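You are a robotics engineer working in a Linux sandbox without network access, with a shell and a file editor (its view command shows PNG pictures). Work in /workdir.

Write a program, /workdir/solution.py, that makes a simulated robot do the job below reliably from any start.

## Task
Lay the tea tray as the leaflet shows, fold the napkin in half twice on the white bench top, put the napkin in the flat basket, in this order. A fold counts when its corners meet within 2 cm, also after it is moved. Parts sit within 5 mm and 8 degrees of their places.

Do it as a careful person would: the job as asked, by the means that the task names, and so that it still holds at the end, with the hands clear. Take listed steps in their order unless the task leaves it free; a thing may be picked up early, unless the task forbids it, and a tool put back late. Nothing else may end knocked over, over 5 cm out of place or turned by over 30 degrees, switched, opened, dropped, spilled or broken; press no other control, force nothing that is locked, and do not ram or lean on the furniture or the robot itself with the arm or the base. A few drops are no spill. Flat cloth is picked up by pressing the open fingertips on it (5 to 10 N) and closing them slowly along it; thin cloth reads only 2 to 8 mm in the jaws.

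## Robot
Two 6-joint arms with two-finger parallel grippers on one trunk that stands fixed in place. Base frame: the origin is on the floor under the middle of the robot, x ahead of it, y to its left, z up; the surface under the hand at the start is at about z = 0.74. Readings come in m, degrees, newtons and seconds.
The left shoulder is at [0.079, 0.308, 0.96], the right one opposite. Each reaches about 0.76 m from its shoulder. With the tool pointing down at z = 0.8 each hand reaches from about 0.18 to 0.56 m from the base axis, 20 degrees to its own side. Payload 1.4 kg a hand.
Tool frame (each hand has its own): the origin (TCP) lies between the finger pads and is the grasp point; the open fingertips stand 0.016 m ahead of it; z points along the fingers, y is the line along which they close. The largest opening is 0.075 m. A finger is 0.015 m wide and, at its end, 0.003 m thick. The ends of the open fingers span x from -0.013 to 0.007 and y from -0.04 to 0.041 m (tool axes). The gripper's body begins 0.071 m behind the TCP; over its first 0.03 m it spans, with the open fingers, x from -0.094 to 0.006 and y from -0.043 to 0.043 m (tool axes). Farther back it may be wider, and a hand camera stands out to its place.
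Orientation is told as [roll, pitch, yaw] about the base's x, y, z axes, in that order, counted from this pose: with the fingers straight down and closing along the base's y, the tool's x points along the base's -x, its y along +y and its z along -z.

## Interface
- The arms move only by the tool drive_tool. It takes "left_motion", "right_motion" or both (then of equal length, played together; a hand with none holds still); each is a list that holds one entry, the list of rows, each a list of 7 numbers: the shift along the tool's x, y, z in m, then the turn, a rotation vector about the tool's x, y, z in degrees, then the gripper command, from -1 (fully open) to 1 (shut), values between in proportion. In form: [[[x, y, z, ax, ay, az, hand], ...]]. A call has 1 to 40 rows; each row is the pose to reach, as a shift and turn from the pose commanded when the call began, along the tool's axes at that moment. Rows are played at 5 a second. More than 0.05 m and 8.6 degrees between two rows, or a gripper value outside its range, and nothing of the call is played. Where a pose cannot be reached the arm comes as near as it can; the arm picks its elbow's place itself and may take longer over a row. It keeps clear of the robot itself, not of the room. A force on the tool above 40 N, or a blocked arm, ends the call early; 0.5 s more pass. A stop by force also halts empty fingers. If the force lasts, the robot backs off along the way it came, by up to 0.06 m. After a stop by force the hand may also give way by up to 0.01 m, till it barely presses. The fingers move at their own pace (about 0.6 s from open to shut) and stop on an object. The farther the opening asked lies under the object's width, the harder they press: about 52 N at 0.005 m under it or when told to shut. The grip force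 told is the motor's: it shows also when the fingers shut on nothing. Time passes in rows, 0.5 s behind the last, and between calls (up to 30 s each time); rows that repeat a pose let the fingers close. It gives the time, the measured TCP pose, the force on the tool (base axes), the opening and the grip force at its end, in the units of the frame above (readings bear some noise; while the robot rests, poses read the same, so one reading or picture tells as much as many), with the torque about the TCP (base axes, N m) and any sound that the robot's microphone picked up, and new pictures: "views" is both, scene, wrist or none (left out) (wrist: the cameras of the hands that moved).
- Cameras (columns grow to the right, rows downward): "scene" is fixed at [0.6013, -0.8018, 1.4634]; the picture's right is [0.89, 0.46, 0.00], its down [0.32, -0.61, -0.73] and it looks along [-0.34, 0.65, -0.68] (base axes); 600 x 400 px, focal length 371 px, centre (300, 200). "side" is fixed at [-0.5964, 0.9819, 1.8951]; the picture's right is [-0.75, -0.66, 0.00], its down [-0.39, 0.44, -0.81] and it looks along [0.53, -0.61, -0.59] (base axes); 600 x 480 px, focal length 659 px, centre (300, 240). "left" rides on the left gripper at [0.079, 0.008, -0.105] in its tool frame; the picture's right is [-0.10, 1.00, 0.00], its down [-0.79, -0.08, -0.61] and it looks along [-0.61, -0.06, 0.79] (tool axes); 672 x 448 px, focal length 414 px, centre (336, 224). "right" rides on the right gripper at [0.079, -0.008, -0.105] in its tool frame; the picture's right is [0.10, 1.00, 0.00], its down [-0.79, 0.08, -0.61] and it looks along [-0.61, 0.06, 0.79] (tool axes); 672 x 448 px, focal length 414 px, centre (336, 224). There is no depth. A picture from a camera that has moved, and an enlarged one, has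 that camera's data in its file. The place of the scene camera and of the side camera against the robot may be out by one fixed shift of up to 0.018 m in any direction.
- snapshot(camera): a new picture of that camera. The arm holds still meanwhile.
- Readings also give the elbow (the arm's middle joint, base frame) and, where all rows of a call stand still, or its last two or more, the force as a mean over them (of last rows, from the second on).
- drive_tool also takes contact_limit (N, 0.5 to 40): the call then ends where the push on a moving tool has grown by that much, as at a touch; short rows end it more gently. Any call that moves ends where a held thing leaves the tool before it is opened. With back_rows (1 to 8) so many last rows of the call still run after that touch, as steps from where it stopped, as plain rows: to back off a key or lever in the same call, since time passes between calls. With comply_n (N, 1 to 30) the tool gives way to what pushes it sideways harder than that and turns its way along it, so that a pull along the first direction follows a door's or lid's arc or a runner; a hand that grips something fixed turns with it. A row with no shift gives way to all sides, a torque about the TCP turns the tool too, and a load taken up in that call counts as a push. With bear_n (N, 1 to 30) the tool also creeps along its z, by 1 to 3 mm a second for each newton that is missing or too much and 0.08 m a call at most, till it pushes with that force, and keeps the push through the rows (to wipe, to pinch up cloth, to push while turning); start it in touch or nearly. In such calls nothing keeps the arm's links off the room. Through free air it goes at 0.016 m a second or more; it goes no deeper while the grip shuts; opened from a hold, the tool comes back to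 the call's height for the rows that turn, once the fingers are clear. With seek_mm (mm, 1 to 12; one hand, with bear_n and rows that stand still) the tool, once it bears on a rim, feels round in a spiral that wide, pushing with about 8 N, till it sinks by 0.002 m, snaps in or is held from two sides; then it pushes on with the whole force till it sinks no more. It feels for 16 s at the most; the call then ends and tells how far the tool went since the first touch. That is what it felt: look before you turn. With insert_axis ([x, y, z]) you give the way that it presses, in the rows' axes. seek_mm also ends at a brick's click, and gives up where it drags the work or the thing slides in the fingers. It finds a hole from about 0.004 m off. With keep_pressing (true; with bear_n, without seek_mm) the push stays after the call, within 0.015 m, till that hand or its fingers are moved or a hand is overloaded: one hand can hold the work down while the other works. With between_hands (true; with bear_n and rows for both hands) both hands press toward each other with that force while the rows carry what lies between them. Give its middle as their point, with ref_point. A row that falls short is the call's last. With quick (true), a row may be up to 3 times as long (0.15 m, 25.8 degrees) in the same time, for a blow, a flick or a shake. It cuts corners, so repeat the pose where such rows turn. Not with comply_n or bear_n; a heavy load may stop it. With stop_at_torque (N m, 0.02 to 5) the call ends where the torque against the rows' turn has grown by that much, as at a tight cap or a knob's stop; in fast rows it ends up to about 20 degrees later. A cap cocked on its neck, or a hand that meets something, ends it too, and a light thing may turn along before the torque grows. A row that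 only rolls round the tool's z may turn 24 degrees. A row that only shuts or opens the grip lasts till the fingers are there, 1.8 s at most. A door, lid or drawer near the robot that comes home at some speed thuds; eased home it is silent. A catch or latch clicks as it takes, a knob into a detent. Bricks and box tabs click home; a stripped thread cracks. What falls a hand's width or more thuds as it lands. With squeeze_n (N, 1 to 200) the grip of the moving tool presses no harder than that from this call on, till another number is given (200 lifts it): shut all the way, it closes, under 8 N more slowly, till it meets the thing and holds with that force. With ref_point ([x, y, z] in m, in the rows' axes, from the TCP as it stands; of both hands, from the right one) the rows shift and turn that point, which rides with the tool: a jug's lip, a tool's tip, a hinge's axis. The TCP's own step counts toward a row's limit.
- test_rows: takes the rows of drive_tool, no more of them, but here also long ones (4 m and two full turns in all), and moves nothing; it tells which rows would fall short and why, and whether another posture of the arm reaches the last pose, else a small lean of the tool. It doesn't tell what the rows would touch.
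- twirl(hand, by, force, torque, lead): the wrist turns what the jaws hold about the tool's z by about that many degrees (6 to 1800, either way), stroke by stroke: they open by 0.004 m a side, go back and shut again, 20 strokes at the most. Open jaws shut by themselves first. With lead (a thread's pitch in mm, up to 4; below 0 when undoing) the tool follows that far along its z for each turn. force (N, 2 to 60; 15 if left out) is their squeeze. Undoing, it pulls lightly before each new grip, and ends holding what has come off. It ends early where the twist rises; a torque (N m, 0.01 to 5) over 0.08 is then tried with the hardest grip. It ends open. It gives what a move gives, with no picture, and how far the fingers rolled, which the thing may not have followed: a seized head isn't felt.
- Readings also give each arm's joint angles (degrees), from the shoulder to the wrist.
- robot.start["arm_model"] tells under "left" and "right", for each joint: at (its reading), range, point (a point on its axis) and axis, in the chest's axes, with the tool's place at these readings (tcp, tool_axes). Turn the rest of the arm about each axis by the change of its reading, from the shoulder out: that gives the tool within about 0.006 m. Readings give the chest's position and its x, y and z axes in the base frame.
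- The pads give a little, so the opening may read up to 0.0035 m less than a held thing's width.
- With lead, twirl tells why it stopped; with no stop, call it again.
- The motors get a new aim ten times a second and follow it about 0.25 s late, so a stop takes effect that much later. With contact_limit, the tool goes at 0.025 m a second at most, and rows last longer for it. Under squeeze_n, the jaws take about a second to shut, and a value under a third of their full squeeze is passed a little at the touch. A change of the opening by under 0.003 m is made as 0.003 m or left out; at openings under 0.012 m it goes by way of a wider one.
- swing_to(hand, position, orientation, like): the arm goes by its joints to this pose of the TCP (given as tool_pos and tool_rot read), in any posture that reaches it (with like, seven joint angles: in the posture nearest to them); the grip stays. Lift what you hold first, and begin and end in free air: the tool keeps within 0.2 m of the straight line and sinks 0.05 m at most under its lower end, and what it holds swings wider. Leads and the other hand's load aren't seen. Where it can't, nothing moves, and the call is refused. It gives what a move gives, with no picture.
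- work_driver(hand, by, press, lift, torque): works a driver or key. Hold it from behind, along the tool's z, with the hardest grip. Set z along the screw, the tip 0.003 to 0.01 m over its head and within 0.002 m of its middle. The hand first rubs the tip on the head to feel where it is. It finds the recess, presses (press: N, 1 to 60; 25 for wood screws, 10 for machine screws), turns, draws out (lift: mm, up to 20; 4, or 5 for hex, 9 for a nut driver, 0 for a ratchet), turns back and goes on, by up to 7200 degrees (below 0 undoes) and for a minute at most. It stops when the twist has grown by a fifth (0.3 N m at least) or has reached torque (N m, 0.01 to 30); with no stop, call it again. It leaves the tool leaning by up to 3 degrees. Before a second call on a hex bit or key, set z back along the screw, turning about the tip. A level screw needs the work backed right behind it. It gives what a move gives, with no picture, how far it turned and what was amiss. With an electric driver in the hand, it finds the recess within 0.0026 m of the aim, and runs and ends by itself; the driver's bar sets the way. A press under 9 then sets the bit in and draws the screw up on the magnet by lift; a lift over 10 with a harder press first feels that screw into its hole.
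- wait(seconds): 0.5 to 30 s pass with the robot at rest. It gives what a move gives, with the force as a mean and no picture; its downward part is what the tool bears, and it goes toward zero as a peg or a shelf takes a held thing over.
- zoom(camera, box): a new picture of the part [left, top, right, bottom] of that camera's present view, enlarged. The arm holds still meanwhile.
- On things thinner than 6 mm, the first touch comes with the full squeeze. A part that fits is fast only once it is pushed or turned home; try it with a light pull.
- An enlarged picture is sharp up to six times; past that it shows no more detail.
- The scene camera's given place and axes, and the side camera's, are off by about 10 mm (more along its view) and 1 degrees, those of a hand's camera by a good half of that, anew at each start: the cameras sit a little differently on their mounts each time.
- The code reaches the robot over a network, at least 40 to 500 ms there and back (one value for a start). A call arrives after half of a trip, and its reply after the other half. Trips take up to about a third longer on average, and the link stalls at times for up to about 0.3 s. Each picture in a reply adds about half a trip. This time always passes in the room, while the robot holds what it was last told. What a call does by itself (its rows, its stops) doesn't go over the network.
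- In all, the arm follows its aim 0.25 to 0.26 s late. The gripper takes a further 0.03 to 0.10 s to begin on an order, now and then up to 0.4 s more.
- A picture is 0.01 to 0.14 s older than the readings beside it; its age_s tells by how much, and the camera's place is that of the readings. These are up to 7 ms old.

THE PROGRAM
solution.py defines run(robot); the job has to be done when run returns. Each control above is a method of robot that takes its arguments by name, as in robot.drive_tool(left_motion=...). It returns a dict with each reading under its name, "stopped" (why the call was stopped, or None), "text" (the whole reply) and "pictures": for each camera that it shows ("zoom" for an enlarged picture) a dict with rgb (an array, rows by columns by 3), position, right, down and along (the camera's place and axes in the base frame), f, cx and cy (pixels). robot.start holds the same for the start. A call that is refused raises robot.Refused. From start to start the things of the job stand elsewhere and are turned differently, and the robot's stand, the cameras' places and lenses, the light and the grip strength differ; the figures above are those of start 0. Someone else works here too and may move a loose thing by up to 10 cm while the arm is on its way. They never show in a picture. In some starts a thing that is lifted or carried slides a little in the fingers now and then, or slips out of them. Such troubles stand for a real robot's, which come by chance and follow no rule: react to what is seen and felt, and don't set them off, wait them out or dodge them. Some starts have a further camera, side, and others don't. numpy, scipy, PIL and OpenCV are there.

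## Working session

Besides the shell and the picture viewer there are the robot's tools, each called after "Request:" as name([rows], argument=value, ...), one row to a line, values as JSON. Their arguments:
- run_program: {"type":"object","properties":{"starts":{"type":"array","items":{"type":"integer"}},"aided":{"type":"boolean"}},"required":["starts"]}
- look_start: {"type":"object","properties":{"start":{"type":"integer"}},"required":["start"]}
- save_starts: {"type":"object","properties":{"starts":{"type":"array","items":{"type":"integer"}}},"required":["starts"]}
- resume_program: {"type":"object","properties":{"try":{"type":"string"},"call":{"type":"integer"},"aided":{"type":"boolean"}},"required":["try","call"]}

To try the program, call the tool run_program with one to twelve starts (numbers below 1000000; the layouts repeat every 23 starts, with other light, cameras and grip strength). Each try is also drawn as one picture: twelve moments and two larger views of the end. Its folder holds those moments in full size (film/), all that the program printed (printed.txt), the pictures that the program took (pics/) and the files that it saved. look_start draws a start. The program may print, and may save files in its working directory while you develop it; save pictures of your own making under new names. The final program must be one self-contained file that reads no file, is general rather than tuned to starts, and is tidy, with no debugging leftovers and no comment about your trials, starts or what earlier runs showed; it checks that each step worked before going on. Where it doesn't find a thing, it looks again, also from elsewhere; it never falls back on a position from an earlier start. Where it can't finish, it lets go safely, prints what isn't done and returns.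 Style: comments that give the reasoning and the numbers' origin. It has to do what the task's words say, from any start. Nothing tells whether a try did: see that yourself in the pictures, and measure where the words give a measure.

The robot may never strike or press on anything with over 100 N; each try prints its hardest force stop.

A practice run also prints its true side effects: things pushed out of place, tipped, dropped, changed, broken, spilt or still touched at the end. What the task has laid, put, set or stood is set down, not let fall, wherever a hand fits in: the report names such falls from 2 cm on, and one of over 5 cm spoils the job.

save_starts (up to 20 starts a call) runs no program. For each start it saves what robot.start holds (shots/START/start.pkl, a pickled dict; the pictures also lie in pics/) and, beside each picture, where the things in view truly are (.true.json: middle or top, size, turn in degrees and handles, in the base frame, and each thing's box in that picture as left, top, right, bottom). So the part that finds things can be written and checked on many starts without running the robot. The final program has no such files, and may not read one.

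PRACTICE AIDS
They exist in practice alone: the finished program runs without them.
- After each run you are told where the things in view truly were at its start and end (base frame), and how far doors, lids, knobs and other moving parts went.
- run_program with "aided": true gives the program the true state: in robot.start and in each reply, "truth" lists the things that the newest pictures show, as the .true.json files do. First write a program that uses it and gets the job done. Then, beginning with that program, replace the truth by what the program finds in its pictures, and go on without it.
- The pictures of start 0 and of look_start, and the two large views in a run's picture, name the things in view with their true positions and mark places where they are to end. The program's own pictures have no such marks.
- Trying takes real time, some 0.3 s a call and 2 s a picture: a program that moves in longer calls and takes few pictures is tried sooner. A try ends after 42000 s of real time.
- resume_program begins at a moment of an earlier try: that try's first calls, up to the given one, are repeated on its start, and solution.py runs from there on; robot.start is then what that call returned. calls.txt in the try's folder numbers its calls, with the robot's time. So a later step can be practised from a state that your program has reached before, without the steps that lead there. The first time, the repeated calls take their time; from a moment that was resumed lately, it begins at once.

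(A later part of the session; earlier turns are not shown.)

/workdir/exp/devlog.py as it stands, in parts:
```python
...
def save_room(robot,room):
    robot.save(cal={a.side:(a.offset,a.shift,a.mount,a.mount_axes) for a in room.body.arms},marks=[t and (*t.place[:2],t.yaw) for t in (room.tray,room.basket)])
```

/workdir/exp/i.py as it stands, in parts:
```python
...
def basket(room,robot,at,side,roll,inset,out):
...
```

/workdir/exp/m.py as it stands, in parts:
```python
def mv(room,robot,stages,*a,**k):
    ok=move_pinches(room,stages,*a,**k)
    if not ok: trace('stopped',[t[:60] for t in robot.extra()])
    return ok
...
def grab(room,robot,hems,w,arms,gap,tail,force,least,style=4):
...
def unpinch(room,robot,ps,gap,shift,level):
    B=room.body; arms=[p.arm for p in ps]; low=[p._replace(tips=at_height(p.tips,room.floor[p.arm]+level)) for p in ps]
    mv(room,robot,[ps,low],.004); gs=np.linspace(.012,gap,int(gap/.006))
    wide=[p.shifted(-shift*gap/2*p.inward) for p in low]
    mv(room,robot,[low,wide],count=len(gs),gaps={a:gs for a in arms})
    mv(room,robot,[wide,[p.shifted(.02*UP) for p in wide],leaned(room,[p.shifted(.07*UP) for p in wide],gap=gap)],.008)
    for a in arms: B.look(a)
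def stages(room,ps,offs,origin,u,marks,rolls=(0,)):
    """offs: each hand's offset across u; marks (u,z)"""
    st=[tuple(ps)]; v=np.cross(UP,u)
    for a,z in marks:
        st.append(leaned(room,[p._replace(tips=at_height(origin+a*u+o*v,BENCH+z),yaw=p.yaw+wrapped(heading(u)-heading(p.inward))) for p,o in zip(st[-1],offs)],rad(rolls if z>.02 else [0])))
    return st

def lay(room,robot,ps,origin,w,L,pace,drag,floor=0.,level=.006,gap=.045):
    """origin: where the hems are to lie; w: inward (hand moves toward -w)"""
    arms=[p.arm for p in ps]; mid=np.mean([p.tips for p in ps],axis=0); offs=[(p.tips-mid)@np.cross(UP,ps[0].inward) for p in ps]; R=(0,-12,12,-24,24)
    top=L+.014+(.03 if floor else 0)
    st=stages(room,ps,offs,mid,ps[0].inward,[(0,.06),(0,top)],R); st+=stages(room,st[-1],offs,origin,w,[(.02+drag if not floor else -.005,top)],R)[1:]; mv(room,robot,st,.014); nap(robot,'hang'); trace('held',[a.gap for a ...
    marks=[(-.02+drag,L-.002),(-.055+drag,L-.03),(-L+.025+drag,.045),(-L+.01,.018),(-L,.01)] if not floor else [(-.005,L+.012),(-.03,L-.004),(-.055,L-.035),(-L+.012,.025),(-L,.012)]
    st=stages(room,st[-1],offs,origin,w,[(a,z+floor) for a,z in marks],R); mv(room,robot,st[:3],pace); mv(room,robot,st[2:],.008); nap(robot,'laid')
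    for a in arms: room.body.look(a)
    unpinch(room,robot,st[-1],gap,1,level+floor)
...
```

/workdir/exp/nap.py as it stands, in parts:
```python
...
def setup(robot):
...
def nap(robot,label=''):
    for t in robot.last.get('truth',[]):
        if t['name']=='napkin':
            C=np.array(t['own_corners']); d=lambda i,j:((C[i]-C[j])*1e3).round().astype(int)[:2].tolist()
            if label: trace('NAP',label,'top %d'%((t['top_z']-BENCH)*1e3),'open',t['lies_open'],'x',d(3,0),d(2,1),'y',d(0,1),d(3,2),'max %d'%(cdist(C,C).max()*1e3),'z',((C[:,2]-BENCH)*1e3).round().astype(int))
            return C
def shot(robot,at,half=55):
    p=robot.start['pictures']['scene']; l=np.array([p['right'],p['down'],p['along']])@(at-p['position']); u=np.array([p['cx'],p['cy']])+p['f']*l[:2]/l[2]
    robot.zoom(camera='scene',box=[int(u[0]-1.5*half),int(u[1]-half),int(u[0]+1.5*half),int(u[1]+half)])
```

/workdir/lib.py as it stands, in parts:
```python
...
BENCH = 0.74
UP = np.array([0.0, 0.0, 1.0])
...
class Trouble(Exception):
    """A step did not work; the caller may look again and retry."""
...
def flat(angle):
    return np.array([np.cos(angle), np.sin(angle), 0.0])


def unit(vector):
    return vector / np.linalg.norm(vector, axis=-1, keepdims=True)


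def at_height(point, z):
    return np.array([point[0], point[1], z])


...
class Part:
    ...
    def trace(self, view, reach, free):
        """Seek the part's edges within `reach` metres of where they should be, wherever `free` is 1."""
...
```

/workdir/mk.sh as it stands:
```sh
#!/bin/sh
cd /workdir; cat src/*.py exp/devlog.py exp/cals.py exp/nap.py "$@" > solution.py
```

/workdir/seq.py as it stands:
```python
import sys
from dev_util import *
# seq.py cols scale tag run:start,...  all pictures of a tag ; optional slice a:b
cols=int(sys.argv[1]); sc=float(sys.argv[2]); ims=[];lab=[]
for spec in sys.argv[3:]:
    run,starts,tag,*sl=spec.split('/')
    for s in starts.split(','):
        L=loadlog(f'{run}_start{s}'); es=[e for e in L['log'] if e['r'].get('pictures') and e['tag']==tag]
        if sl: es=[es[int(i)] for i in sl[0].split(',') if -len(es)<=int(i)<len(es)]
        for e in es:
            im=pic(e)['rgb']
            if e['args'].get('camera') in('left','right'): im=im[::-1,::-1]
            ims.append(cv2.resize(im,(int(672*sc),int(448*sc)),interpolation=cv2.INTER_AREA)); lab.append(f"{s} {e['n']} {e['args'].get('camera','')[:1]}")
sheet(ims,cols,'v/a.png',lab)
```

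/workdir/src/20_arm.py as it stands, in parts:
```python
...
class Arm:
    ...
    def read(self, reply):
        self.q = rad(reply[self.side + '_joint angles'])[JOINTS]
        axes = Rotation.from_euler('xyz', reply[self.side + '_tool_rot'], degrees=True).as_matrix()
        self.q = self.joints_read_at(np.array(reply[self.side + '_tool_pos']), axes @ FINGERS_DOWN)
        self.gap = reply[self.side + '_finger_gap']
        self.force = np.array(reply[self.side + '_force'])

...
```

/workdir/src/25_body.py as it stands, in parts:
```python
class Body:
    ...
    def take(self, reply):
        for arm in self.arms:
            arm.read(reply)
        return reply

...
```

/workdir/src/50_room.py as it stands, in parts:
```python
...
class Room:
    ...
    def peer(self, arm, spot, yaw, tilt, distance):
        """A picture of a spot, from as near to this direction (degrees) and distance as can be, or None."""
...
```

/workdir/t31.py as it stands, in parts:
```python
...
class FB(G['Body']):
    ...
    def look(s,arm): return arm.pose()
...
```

View /workdir/v/a.png

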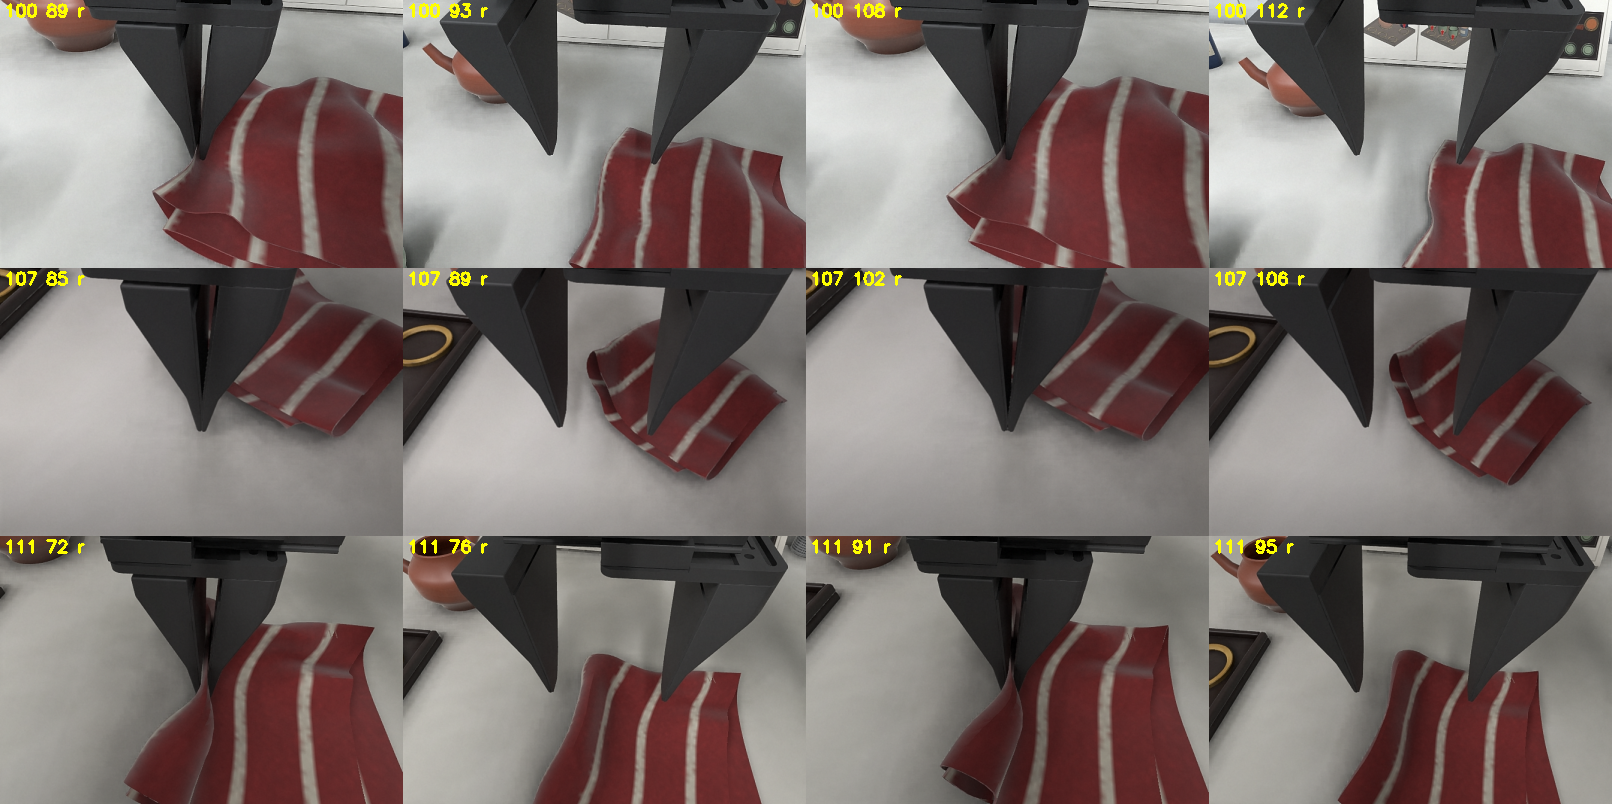

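```bash
cd /workdir && python3 - <<'E'
s=open('exp/m.py').read()
i=s.index('def lay(')
open('exp/pinch.py','w').write(s[:i])
open('exp/n.py','w').write('''
def lay(room,robot,ps,end,w,L,spread=0,depth=6,drag=0,pull=0,pace=12,roll=0,floor=0.,pic=False):
    """end: where the hand ends; w: toward the hems"""
    trace('LAY',spread,depth,drag,pull,pace,roll)
    spread,depth,drag,pull,pace=np.array([spread,depth,drag,pull,pace])/1e3
    arms=[p.arm for p in ps]; mid=np.mean([p.tips for p in ps],axis=0); R=(0,-12,12,-24,24); u=ps[0].inward
    if not hasattr(room,'offs'): room.offs=[(p.tips-mid)@np.cross(UP,u) for p in ps]
    offs=[o+np.sign(o)*spread/2*(len(ps)>1) for o in room.offs]
    top=L+.014+(.03 if floor else 0); run_=L-depth+pull; a0=run_+drag+.04
    if mid[2]>BENCH+.1 or getattr(room,'first',True): st=stages(room,ps,offs,mid,u,[(0,.06),(0,top)],R)
    else: st=stages(room,ps,offs,mid,u,[(.05,.06),(.11,top)],R)
    room.first=False
    st+=stages(room,st[-1],offs,end,w,[(a0,top)],R)[1:]; mv(room,robot,st,.014); nap(robot,'hang'); room.body.take(robot.wait(seconds=1.)); nap(robot,'hang+1'); trace('held',[a.gap for a in arms])
    if pic: shot(robot,end+a0*w+.07*UP,60)
    marks=[(a0-.015,L+.004),(a0-.04,L-depth)]+[(run_,L-depth)]*int(drag>0)+[(run_-.035,L-depth-.028),(.025+pull*.5,.045),(.01,.018),(0,.01)]
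    if floor: marks=[(a0,L+.012),(a0-.03,L-.004),(a0-.06,L-.035),(.012,.025),(0,.012)]
    st=stages(room,st[-1],offs,end,w,[(a,z+floor) for a,z in marks],R); mv(room,robot,st,pace); nap(robot,'laid')
    return st[-1]
def fresh(room):
    room.first=True
    if hasattr(room,'offs'): del room.offs
def tries(f):
    for k in range(2):
        ps=f()
        if ps: return ps
    raise Trouble('missed')
def run(robot):
    robot,room,n=setup(robot); B=room.body
    A=[dict(),dict(depth=4,drag=50),dict(depth=15,drag=50),dict(spread=5),dict(spread=5,depth=8,drag=50,pull=10)]
    V={'100':(1,24,[0,1,3,4],(55,.5),[0,1,2],(55,-8)),'102':(-1,24,[3,2,1,0],(55,.5),[1,2,0],(65,-8)),
       '103':(-1,14,[4,0,3,1],(75,.5),[2,0,1],(55,4)),'111':(-1,40,[1,3,0,4],(55,.56),[0,2,1],(75,-8))}[n]
    try:
        robot.tag='f1'; d,inset=V[:2]; inset/=1e3
        def g():
            C=nap(robot,'start'); w=-d*unit(at_height((C[[3,2]]-C[[0,1]]).mean(0),0)); v=unit(at_height((C[[0,3]]-C[[1,2]]).mean(0),0))
            return grab(room,robot,np.array([C[[0,3]].mean(0)-inset*v,C[[1,2]].mean(0)+inset*v]),w,B.arms,.055,-.055/2,8,.0012,'sq')
        ps=tries(g); y=nap(robot)[:,1].mean(); u1=d*flat(0); fresh(room)
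        for k in V[2]: ps=lay(room,robot,ps,at_height([.37+d*.105,y],BENCH),-u1,.133,**A[k],pic=k==V[2][0])
        unpinch(room,robot,ps,.045,1,.006); C=nap(robot,'FOLD1'); shot(robot,C.mean(0)+.07*u1)
        robot.tag='f2'; gap,share=V[3]; gap/=1e3
        def g():
            C=nap(robot); w=-unit(at_height((C[[0,3]]-C[[1,2]]).mean(0),0)); u1=d*np.cross(UP,w); c=C.mean(0)+.15*(1-share)*u1
            return grab(room,robot,[c],w,[B.right],gap,-gap/2,8,.0012,'sq')
        ps=tries(g); fresh(room)
        for k in V[4]: ps=lay(room,robot,ps,at_height([.37,y+.05],BENCH),flat(-np.pi/2),.133,**A[k],pic=True)
        B.look(B.right); unpinch(room,robot,ps,.045,1,.008); C=nap(robot,'FOLD2'); shot(robot,C.mean(0)+.07*u1+[0,.07,0])
        robot.tag='b'; gap,tail=V[5]; gap/=1e3; tail/=1e3; w=flat(-np.pi/2)
        def g():
            C=nap(robot); hem=at_height([.37,C[:,1].mean()],0)-.148*w
            return grab(room,robot,[hem],w,[B.right],gap,tail,8,.0012,'sq')
        ps=tries(g); fresh(room)
        b=room.basket; w=max((s*b.axes[:,i] for s in(1,-1) for i in(0,1)),key=lambda v:v@w); L=.152-(gap+tail)*.7
        ps=lay(room,robot,ps,at_height(b.place,BENCH)+(.072-L)*w,w,L,floor=.006,pic=True); B.look(B.right); unpinch(room,robot,ps,.045,1,.014); nap(robot,'BASKET')
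        room.peer(B.right,room.basket.place,30,0,.3)
    except Trouble as e: print('GAVE UP',robot.tag,e); trace('GAVE UP',e)
    except Exception:
        import traceback; trace(traceback.format_exc()); print('CRASH')
    finally: save_room(robot,room)
''')
E
./mk.sh exp/pinch.py exp/n.py; cat t31.py; python3 t31.py 100,102,103,111 2>&1 | tail -30
```

```text
# dry run of the napkin experiment with a kinematic stand-in
import sys,os; from fake import *
src=open('solution.py').read().replace("open('trace.txt','w',buffering=1)","open('/dev/null' if len(sys.argv)<3 else '/dev/stdout','w',buffering=1)")
G={}; exec(src,G)
class FB(G['Body']):
    def __init__(s,r): s.left,s.right=s.arms=G['Arm'](r.start,'left'),G['Arm'](r.start,'right'); s.n=0; s.worst=1
    def play(s,tracks,gaps=None,pushes=0,**o):
        n=len(next(iter(tracks.values()))); s.n+=n+3
        for i in range(n):
            for a,t in tracks.items(): a.q=a.goal=np.array(t[i])
            (c,r),(c2,r2)=(G['arm_balls'](a,a.q,.02) for a in s.arms); s.worst=min(s.worst,(cdist(c,c2)-r[:,None]-r2).min())
        for a in tracks:
            if gaps and a in gaps: a.jaws=np.ravel(gaps[a])[-1]; a.gap=max(a.jaws,.006)
        return True
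    def look(s,arm): return arm.pose()
    def renew_aim(s,arm): pass
    def settle(s,*a,**k): pass
G['Body']=FB; G['shot']=lambda *a:None; G['save_room']=lambda r,room: print(' rows',room.body.n,'arms apart',round(room.body.worst,3))
def fake_find(room,spot,level=0):
    k=fake_find.k; fake_find.k+=1; c=G['Cloth'].__new__(G['Cloth']); h=np.array([(.152,.152),(.078,.15),(.078,.078)][k]); t=np.linspace(-1,1,100)
    sq=np.vstack([np.c_[t,0*t+s][:,::w] for s in(-1,1) for w in(-1,1)])*h; c.middle=at_height(spot,BENCH); c.axes=np.eye(3); c.size=2*h; c.outline=np.insert(sq@c.axes[:2,:2].T+spot[:2],2,BENCH,axis=1); return c
G['find_napkin']=fake_find; nap0=G['nap']
def fake_nap(robot,label=''):
    C=nap0(robot,label).copy(); y=C[:,1].mean()
    if label in('turn','near','FOLD1','FOLD2'): fake_nap.s=(robot.tag,label)
    if label=='start': fake_nap.s=None
    if fake_nap.s:
        C[:,0]=.37-.076*(-1 if n in('102','107') else 1); C[:,1]=y+np.array([.152,-.152,-.152,.152]) if fake_nap.s[0]=='f1' else y-.09
    return C
G['nap']=fake_nap
for n in (sys.argv[1].split(',')):
    class R: start=dict(load(int(n)%23),truth=truth(int(n)%23)); Refused=Exception
    fake_find.k=1; G['os'].getcwd=lambda:'start'+n; print(n,end=' '); G['run'](R)
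100 CRASH
 rows 122 arms apart 0.047
102 CRASH
 rows 120 arms apart 0.06
103 CRASH
 rows 124 arms apart 0.054
111 CRASH
 rows 120 arms apart 0.036
```

```bash
cd /workdir && sed -i "s/class R: start=dict(load(int(n)%23),truth=truth(int(n)%23)); Refused=Exception/class R: start=dict(load(int(n)%23),truth=truth(int(n)%23)); Refused=Exception; wait=lambda **k:{}/; s/    def settle(s,\*a,\*\*k): pass/    def settle(s,*a,**k): pass\n    def take(s,r): pass/; s/(-1 if n in('102','107') else 1)/(1 if n in('100',) else -1)/" t31.py && python3 t31.py 100,102,103,111 2>&1 | tail -30
```

```text
100  rows 815 arms apart 0.036
102  rows 808 arms apart 0.033
103  rows 807 arms apart 0.034
111  rows 802 arms apart 0.033
```

Request:
run_program(starts=[100,102,103,111], aided=true)

```text
start 100: the program ran to its end; ended at 219 s after 94 calls; force stops 0; side effects: none; picture: runs/024_start100/film.png
truly, at the start (base frame, m): tea tray middle [0.321, 0.421, 0.748], turned -77.0 degrees; clay teapot middle [0.54, 0.249, 0.773], turned 10.0 degrees; tea tin middle [0.62, 0.45, 0.774], turned -54.0 degrees; small cup middle [0.296, 0.226, 0.768], turned -7.0 degrees; small cup middle [0.508, -0.215, 0.768], turned -23.0 degrees; small cup middle [0.513, -0.429, 0.768], turned -31.0 degrees; tea strainer middle [0.602, -0.327, 0.758], turned 117.0 degrees; teapot lid middle [0.499, -0.301, 0.753], turned -85.0 degrees; napkin middle [0.384, -0.001, 0.74], its own corners [[0.229, 0.158, 0.742], [0.226, -0.145, 0.741], [0.53, -0.153, 0.741], [0.532, 0.149, 0.741]], 100% lying open; white bench top top [0.528, 0.0, 0.74], turned -90.0 degrees; napkin basket top [0.299, -0.322, 0.744], turned -93.0 degrees; flat basket middle [0.299, -0.322, 0.754],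 turned -93.0 degrees
truly, at the end (base frame, m): tea tray middle [0.321, 0.421, 0.748], turned -77.0 degrees; clay teapot middle [0.54, 0.249, 0.773], turned 10.0 degrees; tea tin middle [0.62, 0.45, 0.774], turned -54.0 degrees; small cup middle [0.296, 0.226, 0.768], turned -7.0 degrees; small cup middle [0.508, -0.215, 0.768], turned -23.0 degrees; small cup middle [0.513, -0.429, 0.768], turned -31.0 degrees; tea strainer middle [0.602, -0.327, 0.758], turned 117.0 degrees; teapot lid middle [0.499, -0.301, 0.753], turned -85.0 degrees; napkin middle [0.328, -0.328, 0.759], its own corners [[0.251, -0.379, 0.745], [0.236, -0.38, 0.746], [0.393, -0.423, 0.77], [0.392, -0.348, 0.769]], 29% lying open; white bench top top [0.528, 0.0, 0.74], turned -90.0 degrees; napkin basket top [0.299, -0.318, 0.744], turned -93.0 degrees; flat basket middle [0.299, -0.318, 0.754], turned -93.0 degrees

start 102: the program ran to its end; ended at 216 s after 99 calls; force stops 0; side effects: none; picture: runs/024_start102/film.png
truly, at the start (base frame, m): tea tray middle [0.298, 0.346, 0.748], turned -91.0 degrees; clay teapot middle [0.528, 0.232, 0.773], turned -14.0 degrees; tea tin middle [0.709, 0.344, 0.774], turned 104.0 degrees; small cup middle [0.481, 0.455, 0.768], turned 46.0 degrees; small cup middle [0.549, -0.198, 0.768], turned 107.0 degrees; small cup middle [0.663, -0.268, 0.768], turned 169.0 degrees; tea strainer middle [0.456, -0.194, 0.758], turned 5.0 degrees; teapot lid middle [0.569, -0.456, 0.753], turned -9.0 degrees; napkin middle [0.384, -0.001, 0.74], its own corners [[0.229, 0.158, 0.742], [0.226, -0.145, 0.741], [0.53, -0.153, 0.741], [0.532, 0.149, 0.741]], 100% lying open; white bench top top [0.528, 0.0, 0.74], turned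 -90.0 degrees; napkin basket top [0.29, -0.309, 0.744], turned -86.0 degrees; flat basket middle [0.29, -0.309, 0.754], turned -86.0 degrees
truly, at the end (base frame, m): tea tray middle [0.298, 0.346, 0.748], turned -91.0 degrees; clay teapot middle [0.528, 0.232, 0.773], turned -14.0 degrees; tea tin middle [0.709, 0.344, 0.774], turned 104.0 degrees; small cup middle [0.481, 0.455, 0.768], turned 46.0 degrees; small cup middle [0.549, -0.198, 0.768], turned 107.0 degrees; small cup middle [0.663, -0.268, 0.768], turned 169.0 degrees; tea strainer middle [0.456, -0.194, 0.758], turned 5.0 degrees; teapot lid middle [0.569, -0.456, 0.753], turned -9.0 degrees; napkin middle [0.283, -0.327, 0.76], its own corners [[0.271, -0.287, 0.745], [0.207, -0.348, 0.745], [0.361, -0.374, 0.758], [0.354, -0.357, 0.745]], 23% lying open; white bench top top [0.528, 0.0, 0.74], turned -90.0 degrees; napkin basket top [0.29, -0.309, 0.744], turned -86.0 degrees; flat basket middle [0.29, -0.309, 0.754], turned -86.0 degrees

start 103: the program ran to its end; ended at 227 s after 98 calls; force stops 0; side effects: none; picture: runs/024_start103/film.png
truly, at the start (base frame, m): tea tray middle [0.373, 0.486, 0.748], turned 86.0 degrees; clay teapot middle [0.55, 0.246, 0.773], turned -9.0 degrees; tea tin middle [0.592, 0.383, 0.774], turned -148.0 degrees; small cup middle [0.625, 0.484, 0.768], turned -12.0 degrees; small cup middle [0.697, -0.273, 0.768], turned 96.0 degrees; small cup middle [0.554, -0.358, 0.768], turned 58.0 degrees; tea strainer middle [0.546, -0.449, 0.758], turned 82.0 degrees; teapot lid middle [0.456, -0.282, 0.753], turned -28.0 degrees; napkin middle [0.384, -0.001, 0.74], its own corners [[0.229, 0.158, 0.742], [0.226, -0.145,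 0.741], [0.53, -0.153, 0.741], [0.532, 0.149, 0.741]], 100% lying open; white bench top top [0.528, 0.0, 0.74], turned -90.0 degrees; napkin basket top [0.283, -0.289, 0.744], turned -91.0 degrees; flat basket middle [0.283, -0.289, 0.754], turned -91.0 degrees
truly, at the end (base frame, m): tea tray middle [0.373, 0.486, 0.748], turned 86.0 degrees; clay teapot middle [0.55, 0.246, 0.773], turned -9.0 degrees; tea tin middle [0.592, 0.383, 0.774], turned -148.0 degrees; small cup middle [0.625, 0.484, 0.768], turned -12.0 degrees; small cup middle [0.697, -0.273, 0.768], turned 96.0 degrees; small cup middle [0.554, -0.358, 0.768], turned 58.0 degrees; tea strainer middle [0.546, -0.449, 0.758], turned 82.0 degrees; teapot lid middle [0.456, -0.282, 0.753], turned -28.0 degrees; napkin middle [0.297, -0.284, 0.752], its own corners [[0.362, -0.368, 0.745], [0.349, -0.36, 0.746], [0.375, -0.322, 0.78], [0.372, -0.315, 0.745]], 27% lying open; white bench top top [0.528, 0.0, 0.74], turned -90.0 degrees; napkin basket top [0.283, -0.289, 0.744], turned -91.0 degrees; flat basket middle [0.283, -0.289, 0.754], turned -91.0 degrees

start 111: the program ran to its end; ended at 220 s after 99 calls; force stops 0; side effects: none; picture: runs/024_start111/film.png
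truly, at the start (base frame, m): tea tray middle [0.363, 0.283, 0.748], turned -90.0 degrees; clay teapot middle [0.565, 0.188, 0.773], turned 3.0 degrees; tea tin middle [0.764, 0.268, 0.774], turned -118.0 degrees; small cup middle [0.487, 0.484, 0.768], turned 100.0 degrees; small cup middle [0.535, -0.304, 0.768], turned -117.0 degrees; small cup middle [0.53, -0.396, 0.768], turned -152.0 degrees; tea strainer middle [0.714, -0.318, 0.758], turned -98.0 degrees; teapot lid middle [0.741, -0.41, 0.753], turned -84.0 degrees; napkin middle [0.45, -0.064, 0.74], its own corners [[0.304, 0.103, 0.742], [0.284, -0.198, 0.741], [0.587, -0.225, 0.741], [0.607, 0.077, 0.741]], 100% lying open; white bench top top [0.578, -0.05, 0.74], turned -90.0 degrees; napkin basket top [0.342, -0.336, 0.744], turned -84.0 degrees; flat basket middle [0.342, -0.336, 0.754], turned -84.0 degrees
truly, at the end (base frame, m): tea tray middle [0.363, 0.283, 0.748], turned -90.0 degrees; clay teapot middle [0.565, 0.188, 0.773], turned 3.0 degrees; tea tin middle [0.764, 0.268, 0.774], turned -118.0 degrees; small cup middle [0.487, 0.484, 0.768], turned 100.0 degrees; small cup middle [0.535, -0.304, 0.768], turned -117.0 degrees; small cup middle [0.53, -0.396, 0.768], turned -152.0 degrees; tea strainer middle [0.714, -0.318, 0.758], turned -98.0 degrees; teapot lid middle [0.741, -0.41, 0.753], turned -84.0 degrees; napkin middle [0.334, -0.352, 0.762], its own corners [[0.327, -0.324, 0.745], [0.315, -0.427, 0.745], [0.399, -0.397, 0.755], [0.382, -0.391, 0.77]], 23% lying open; white bench top top [0.578, -0.05, 0.74], turned -90.0 degrees; napkin basket top [0.342, -0.336, 0.744], turned -84.0 degrees; flat basket middle [0.342, -0.336, 0.754], turned -84.0 degrees
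```

```bash
cd /workdir && for s in 100 102 103 111; do echo == $s; grep -v -e push -e held -e ' press' -e 'NAP hang top' runs/024_start$s/trace.txt | sed 's/NAP //; s/open [0-9.]* //; s/, /,/g' | cut -c1-150; done
```

```text
== 100
2 start top 2 x [303,-9] [304,-8] y [3,303] [2,302] max 432 z [2,1,1,1]
15 shut l 8 [0.3,1.3,-0.1] roll 0.1 9.8 0.002 r 8 [0.9,1.7,-3.6] roll 0.2 10.4 0.002
17 up [0.002,0.002]
19 LAY 0 6 0 0 12 0
21 hang+1 top 165 x [6,-3] [6,-3] y [17,302] [17,302] max 305 z [12,16,16,19]
23 laid top 33 x [21,1] [2,-2] y [2,299] [21,302] max 302 z [2,2,1,1]
23 LAY 0 4 50 0 12 0
25 hang+1 top 164 x [32,-4] [3,-3] y [-8,302] [21,301] max 305 z [13,16,16,20]
26 laid top 33 x [19,-3] [2,-2] y [4,302] [21,301] max 304 z [1,2,1,1]
26 LAY 5 6 0 0 12 0
28 hang+1 top 164 x [25,-6] [3,-2] y [-7,302] [15,298] max 304 z [14,16,16,21]
29 laid top 33 x [18,-2] [3,-2] y [7,302] [22,302] max 304 z [1,2,1,1]
29 LAY 5 8 50 10 12 0
31 hang+1 top 167 x [35,-8] [3,-3] y [-8,302] [24,297] max 305 z [14,18,18,22]
32 laid top 33 x [18,-3] [4,-1] y [2,303] [16,301] max 304 z [1,2,1,1]
37 FOLD1 top 17 x [23,-2] [5,-3] y [7,299] [25,300] max 302 z [1,2,1,1]
49 shut r 0 [1.3,0.6,-3.4] roll -0.5 10.4 0.0018
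51 up [0.0016]
52 LAY 0 6 0 0 12 0
54 hang+1 top 169 x [106,65] [97,-33] y [-5,49] [4,147] max 152 z [1,1,1,1]
56 laid top 53 x [113,58] [123,-53] y [7,25] [-3,136] max 147 z [1,20,1,0]
56 LAY 0 4 50 0 12 0
58 hang+1 top 171 x [91,83] [125,3] y [-10,36] [-44,116] max 143 z [1,2,1,1]
60 laid top 46 x [121,27] [116,-65] y [-2,35] [3,127] max 154 z [1,13,1,1]
60 LAY 0 15 50 0 12 0
62 hang+1 top 169 x [110,83] [91,-37] y [-14,32] [5,152] max 152 z [2,1,1,1]
64 laid top 48 x [125,25] [114,-68] y [-2,34] [9,127] max 154 z [1,11,1,1]
69 FOLD2 top 47 x [125,23] [114,-68] y [-2,36] [9,127] max 155 z [1,10,1,1]
79 shut r 0 [0.3,3.8,-2.6] roll 0.6 9.9 0.002
81 up [0.002]
82 LAY 0 6 0 0 12 0
85 hang+1 top 205 x [161,-5] [156,10] y [8,27] [13,12] max 172 z [49,47,14,22]
87 laid top 61 x [142,30] [158,-48] y [16,-3] [0,75] max 166 z [5,6,29,30]
92 BASKET top 61 x [141,31] [157,-43] y [15,1] [-1,75] max 164 z [5,6,30,29]
== 102
2 start top 2 x [303,-9] [304,-8] y [3,303] [2,302] max 432 z [2,1,1,1]
15 shut l 8 [-0.,-0.,1.4] roll -0.2 10.1 0.0018 r 8 [-0.8,-1.8,-2.2] roll -0.6 10.9 0.0018
17 up [0.0018,0.0018]
19 LAY 5 6 0 0 12 0
21 hang+1 top 168 x [20,-4] [9,-3] y [6,302] [17,301] max 305 z [14,20,17,19]
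23 laid top 30 x [0,-2] [9,-1] y [1,303] [-8,302] max 304 z [1,1,2,2]
23 LAY 0 15 50 0 12 0
25 hang+1 top 169 x [7,-4] [8,-4] y [16,302] [15,302] max 306 z [14,20,18,18]
26 laid top 29 x [0,-3] [6,-3] y [1,303] [-5,303] max 306 z [1,1,2,2]
26 LAY 0 4 50 0 12 0
28 hang+1 top 168 x [10,-4] [6,-4] y [13,302] [17,302] max 306 z [13,19,17,18]
29 laid top 30 x [0,-3] [8,-2] y [2,303] [-6,302] max 305 z [1,1,2,2]
29 LAY 0 6 0 0 12 0
31 hang+1 top 168 x [9,-5] [5,-4] y [13,302] [17,301] max 306 z [13,19,17,17]
32 laid top 29 x [0,-2] [9,-2] y [2,302] [-7,302] max 304 z [1,1,1,2]
37 FOLD1 top 19 x [-1,-2] [9,-2] y [3,302] [-7,302] max 304 z [1,1,2,2]
51 shut r 0 [-0.6,0.2,-1.5] roll -0.0 10.3 0.0018
53 up [0.0018]
54 LAY 0 4 50 0 12 0
56 hang+1 top 164 x [106,-136] [133,21] y [45,176] [18,19] max 181 z [1,1,10,11]
58 laid top 39 x [111,-66] [157,64] y [57,141] [11,11] max 183 z [1,1,1,1]
58 LAY 0 15 50 0 12 0
60 hang+1 top 165 x [110,-119] [145,27] y [50,159] [15,13] max 166 z [1,1,11,11]
62 laid top 49 x [124,-58] [151,68] y [42,138] [15,12] max 184 z [1,1,5,2]
62 LAY 0 6 0 0 12 0
64 hang+1 top 164 x [112,-96] [137,42] y [41,158] [16,20] max 165 z [1,1,10,10]
66 laid top 45 x [130,-53] [150,71] y [37,149] [17,25] max 192 z [1,1,16,3]
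71 FOLD2 top 35 x [130,-48] [151,70] y [38,149] [17,31] max 196 z [1,1,14,3]
84 shut r 0 [2.2,3.2,-1.3] roll 0.9 11.3 0.0021
86 up [0.0021]
87 LAY 0 6 0 0 12 0
90 hang+1 top 190 x [67,-75] [150,-54] y [76,44] [-7,23] max 163 z [5,5,43,44]
92 laid top 64 x [83,-70] [153,-24] y [64,61] [-6,15] max 155 z [5,5,18,5]
97 BASKET top 54 x [83,-70] [154,-26] y [64,61] [-7,17] max 156 z [5,5,18,5]
== 103
2 start top 2 x [303,-9] [304,-8] y [3,303] [2,302] max 432 z [2,1,1,1]
15 shut l 0 [-0.6,-2.1,-1.2] roll -0.2 9.8 0.0016 r 8 [-0.8,-0.1,-4.1] roll 0.0 9.6 0.002
17 up [0.0016,0.002]
19 LAY 5 8 50 10 12 0
21 hang+1 top 170 x [12,-6] [13,-4] y [-2,303] [-3,301] max 307 z [21,22,21,28]
23 laid top 29 x [-2,-3] [10,-2] y [5,303] [-7,302] max 305 z [1,1,2,2]
23 LAY 0 6 0 0 12 0
25 hang+1 top 167 x [0,-5] [22,-4] y [19,302] [-3,301] max 306 z [18,19,19,26]
26 laid top 30 x [-4,-1] [15,0] y [12,303] [-7,302] max 303 z [1,1,1,2]
26 LAY 5 6 0 0 12 0
28 hang+1 top 167 x [12,-4] [5,-1] y [3,303] [10,300] max 304 z [15,19,17,26]
29 laid top 29 x [-4,-1] [14,0] y [12,303] [-6,302] max 303 z [1,1,1,2]
29 LAY 0 4 50 0 12 0
31 hang+1 top 169 x [10,-5] [3,-1] y [8,303] [15,299] max 304 z [18,22,20,29]
32 laid top 29 x [-5,0] [18,2] y [16,303] [-7,301] max 303 z [1,1,1,2]
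37 FOLD1 top 22 x [-7,0] [23,2] y [21,303] [-9,301] max 303 z [1,1,1,1]
50 shut r 0 [-0.6,-1.4,-3.1] roll -0.4 9.6 0.0023
52 up [0.0023]
53 LAY 0 15 50 0 12 0
55 hang+1 top 185 x [11,1] [39,-8] y [12,6] [-16,15] max 52 z [5,9,43,36]
57 laid top 54 x [14,45] [48,45] y [4,0] [-30,0] max 65 z [1,2,1,1]
57 LAY 0 6 0 0 12 0
59 hang+1 top 184 x [23,7] [44,3] y [11,3] [-10,7] max 56 z [1,6,41,36]
61 laid top 50 x [14,41] [70,42] y [20,-3] [-36,-4] max 81 z [2,1,1,1]
61 LAY 0 4 50 0 12 0
63 hang+1 top 184 x [23,5] [56,5] y [23,7] [-10,7] max 61 z [3,16,42,36]
65 laid top 48 x [18,42] [67,24] y [21,-18] [-28,0] max 71 z [1,2,1,1]
70 FOLD2 top 32 x [18,42] [69,22] y [21,-17] [-30,3] max 72 z [1,2,1,1]
83 shut r 0 [0.1,-0.3,-2.4] roll -0.3 8.5 0.0031
85 up [0.0027]
86 LAY 0 6 0 0 12 0
89 hang+1 top 196 x [2,7] [36,6] y [20,-3] [-14,-2] max 47 z [35,48,79,76]
91 laid top 56 x [11,52] [26,36] y [12,-9] [-3,7] max 58 z [5,6,40,5]
96 BASKET top 40 x [10,53] [26,38] y [13,-8] [-3,7] max 59 z [5,6,40,5]
== 111
2 start top 2 x [303,-26] [303,-27] y [20,301] [20,302] max 433 z [2,1,1,1]
15 shut l 0 [2.2,-2.3,0.1] roll -0.1 9.5 0.0019 r 16 [-0.1,-1.6,-2.6] roll -0.5 10.3 0.0019
17 up [0.0019,0.0019]
19 LAY 0 4 50 0 12 0
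21 hang+1 top 169 x [5,-4] [13,-2] y [15,302] [7,300] max 304 z [12,19,19,23]
23 laid top 31 x [-7,-1] [7,0] y [14,302] [0,301] max 302 z [1,1,2,2]
23 LAY 5 6 0 0 12 0
25 hang+1 top 169 x [9,-8] [4,1] y [1,301] [6,292] max 301 z [10,19,18,22]
26 laid top 31 x [-11,0] [8,3] y [15,303] [-4,300] max 303 z [1,1,1,1]
26 LAY 0 6 0 0 12 0
28 hang+1 top 168 x [5,-4] [7,1] y [8,301] [6,296] max 301 z [9,19,17,23]
29 laid top 30 x [-11,3] [9,2] y [17,302] [-3,303] max 305 z [1,1,1,1]
29 LAY 5 8 50 10 12 0
31 hang+1 top 171 x [7,-2] [8,0] y [7,302] [6,300] max 302 z [13,21,20,23]
32 laid top 31 x [-6,1] [8,0] y [18,302] [4,303] max 303 z [1,1,1,2]
37 FOLD1 top 18 x [-6,1] [7,0] y [16,302] [3,303] max 303 z [1,1,1,2]
51 shut r 0 [0.7,0.3,-3.] roll 0.1 10.0 0.0017
53 up [0.0017]
54 LAY 0 6 0 0 12 0
56 hang+1 top 168 x [115,-127] [153,34] y [50,187] [12,26] max 193 z [1,1,16,15]
58 laid top 41 x [121,-92] [175,57] y [63,170] [9,21] max 199 z [0,1,5,2]
58 LAY 0 15 50 0 12 0
60 hang+1 top 168 x [100,-140] [176,0] y [86,146] [10,6] max 186 z [1,1,16,16]
62 laid top 39 x [121,-68] [168,67] y [67,159] [20,24] max 208 z [1,1,1,5]
62 LAY 0 4 50 0 12 0
64 hang+1 top 167 x [98,-133] [172,18] y [84,147] [10,-4] max 183 z [1,1,16,16]
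66 laid top 36 x [122,-46] [162,68] y [70,148] [30,34] max 217 z [1,1,3,5]
71 FOLD2 top 34 x [122,-46] [164,70] y [71,149] [29,33] max 218 z [1,1,3,5]
84 shut r 0 [2.3,8.8,-2.4] roll 1.8 9.0 0.0022
86 up [0.0022]
87 LAY 0 6 0 0 12 0
90 hang+1 top 178 x [63,-135] [91,-60] y [18,80] [-10,5] max 166 z [5,5,59,52]
92 laid top 66 x [55,-66] [83,29] y [11,100] [-17,5] max 101 z [4,5,17,32]
97 BASKET top 65 x [55,-67] [84,30] y [12,103] [-17,6] max 103 z [5,5,15,30]
```

```bash
cd /workdir && python3 seq.py 4 0.6 024/103/f2 024/103/b 024/102/f2/0,1,2
```

```text
(no output)
```

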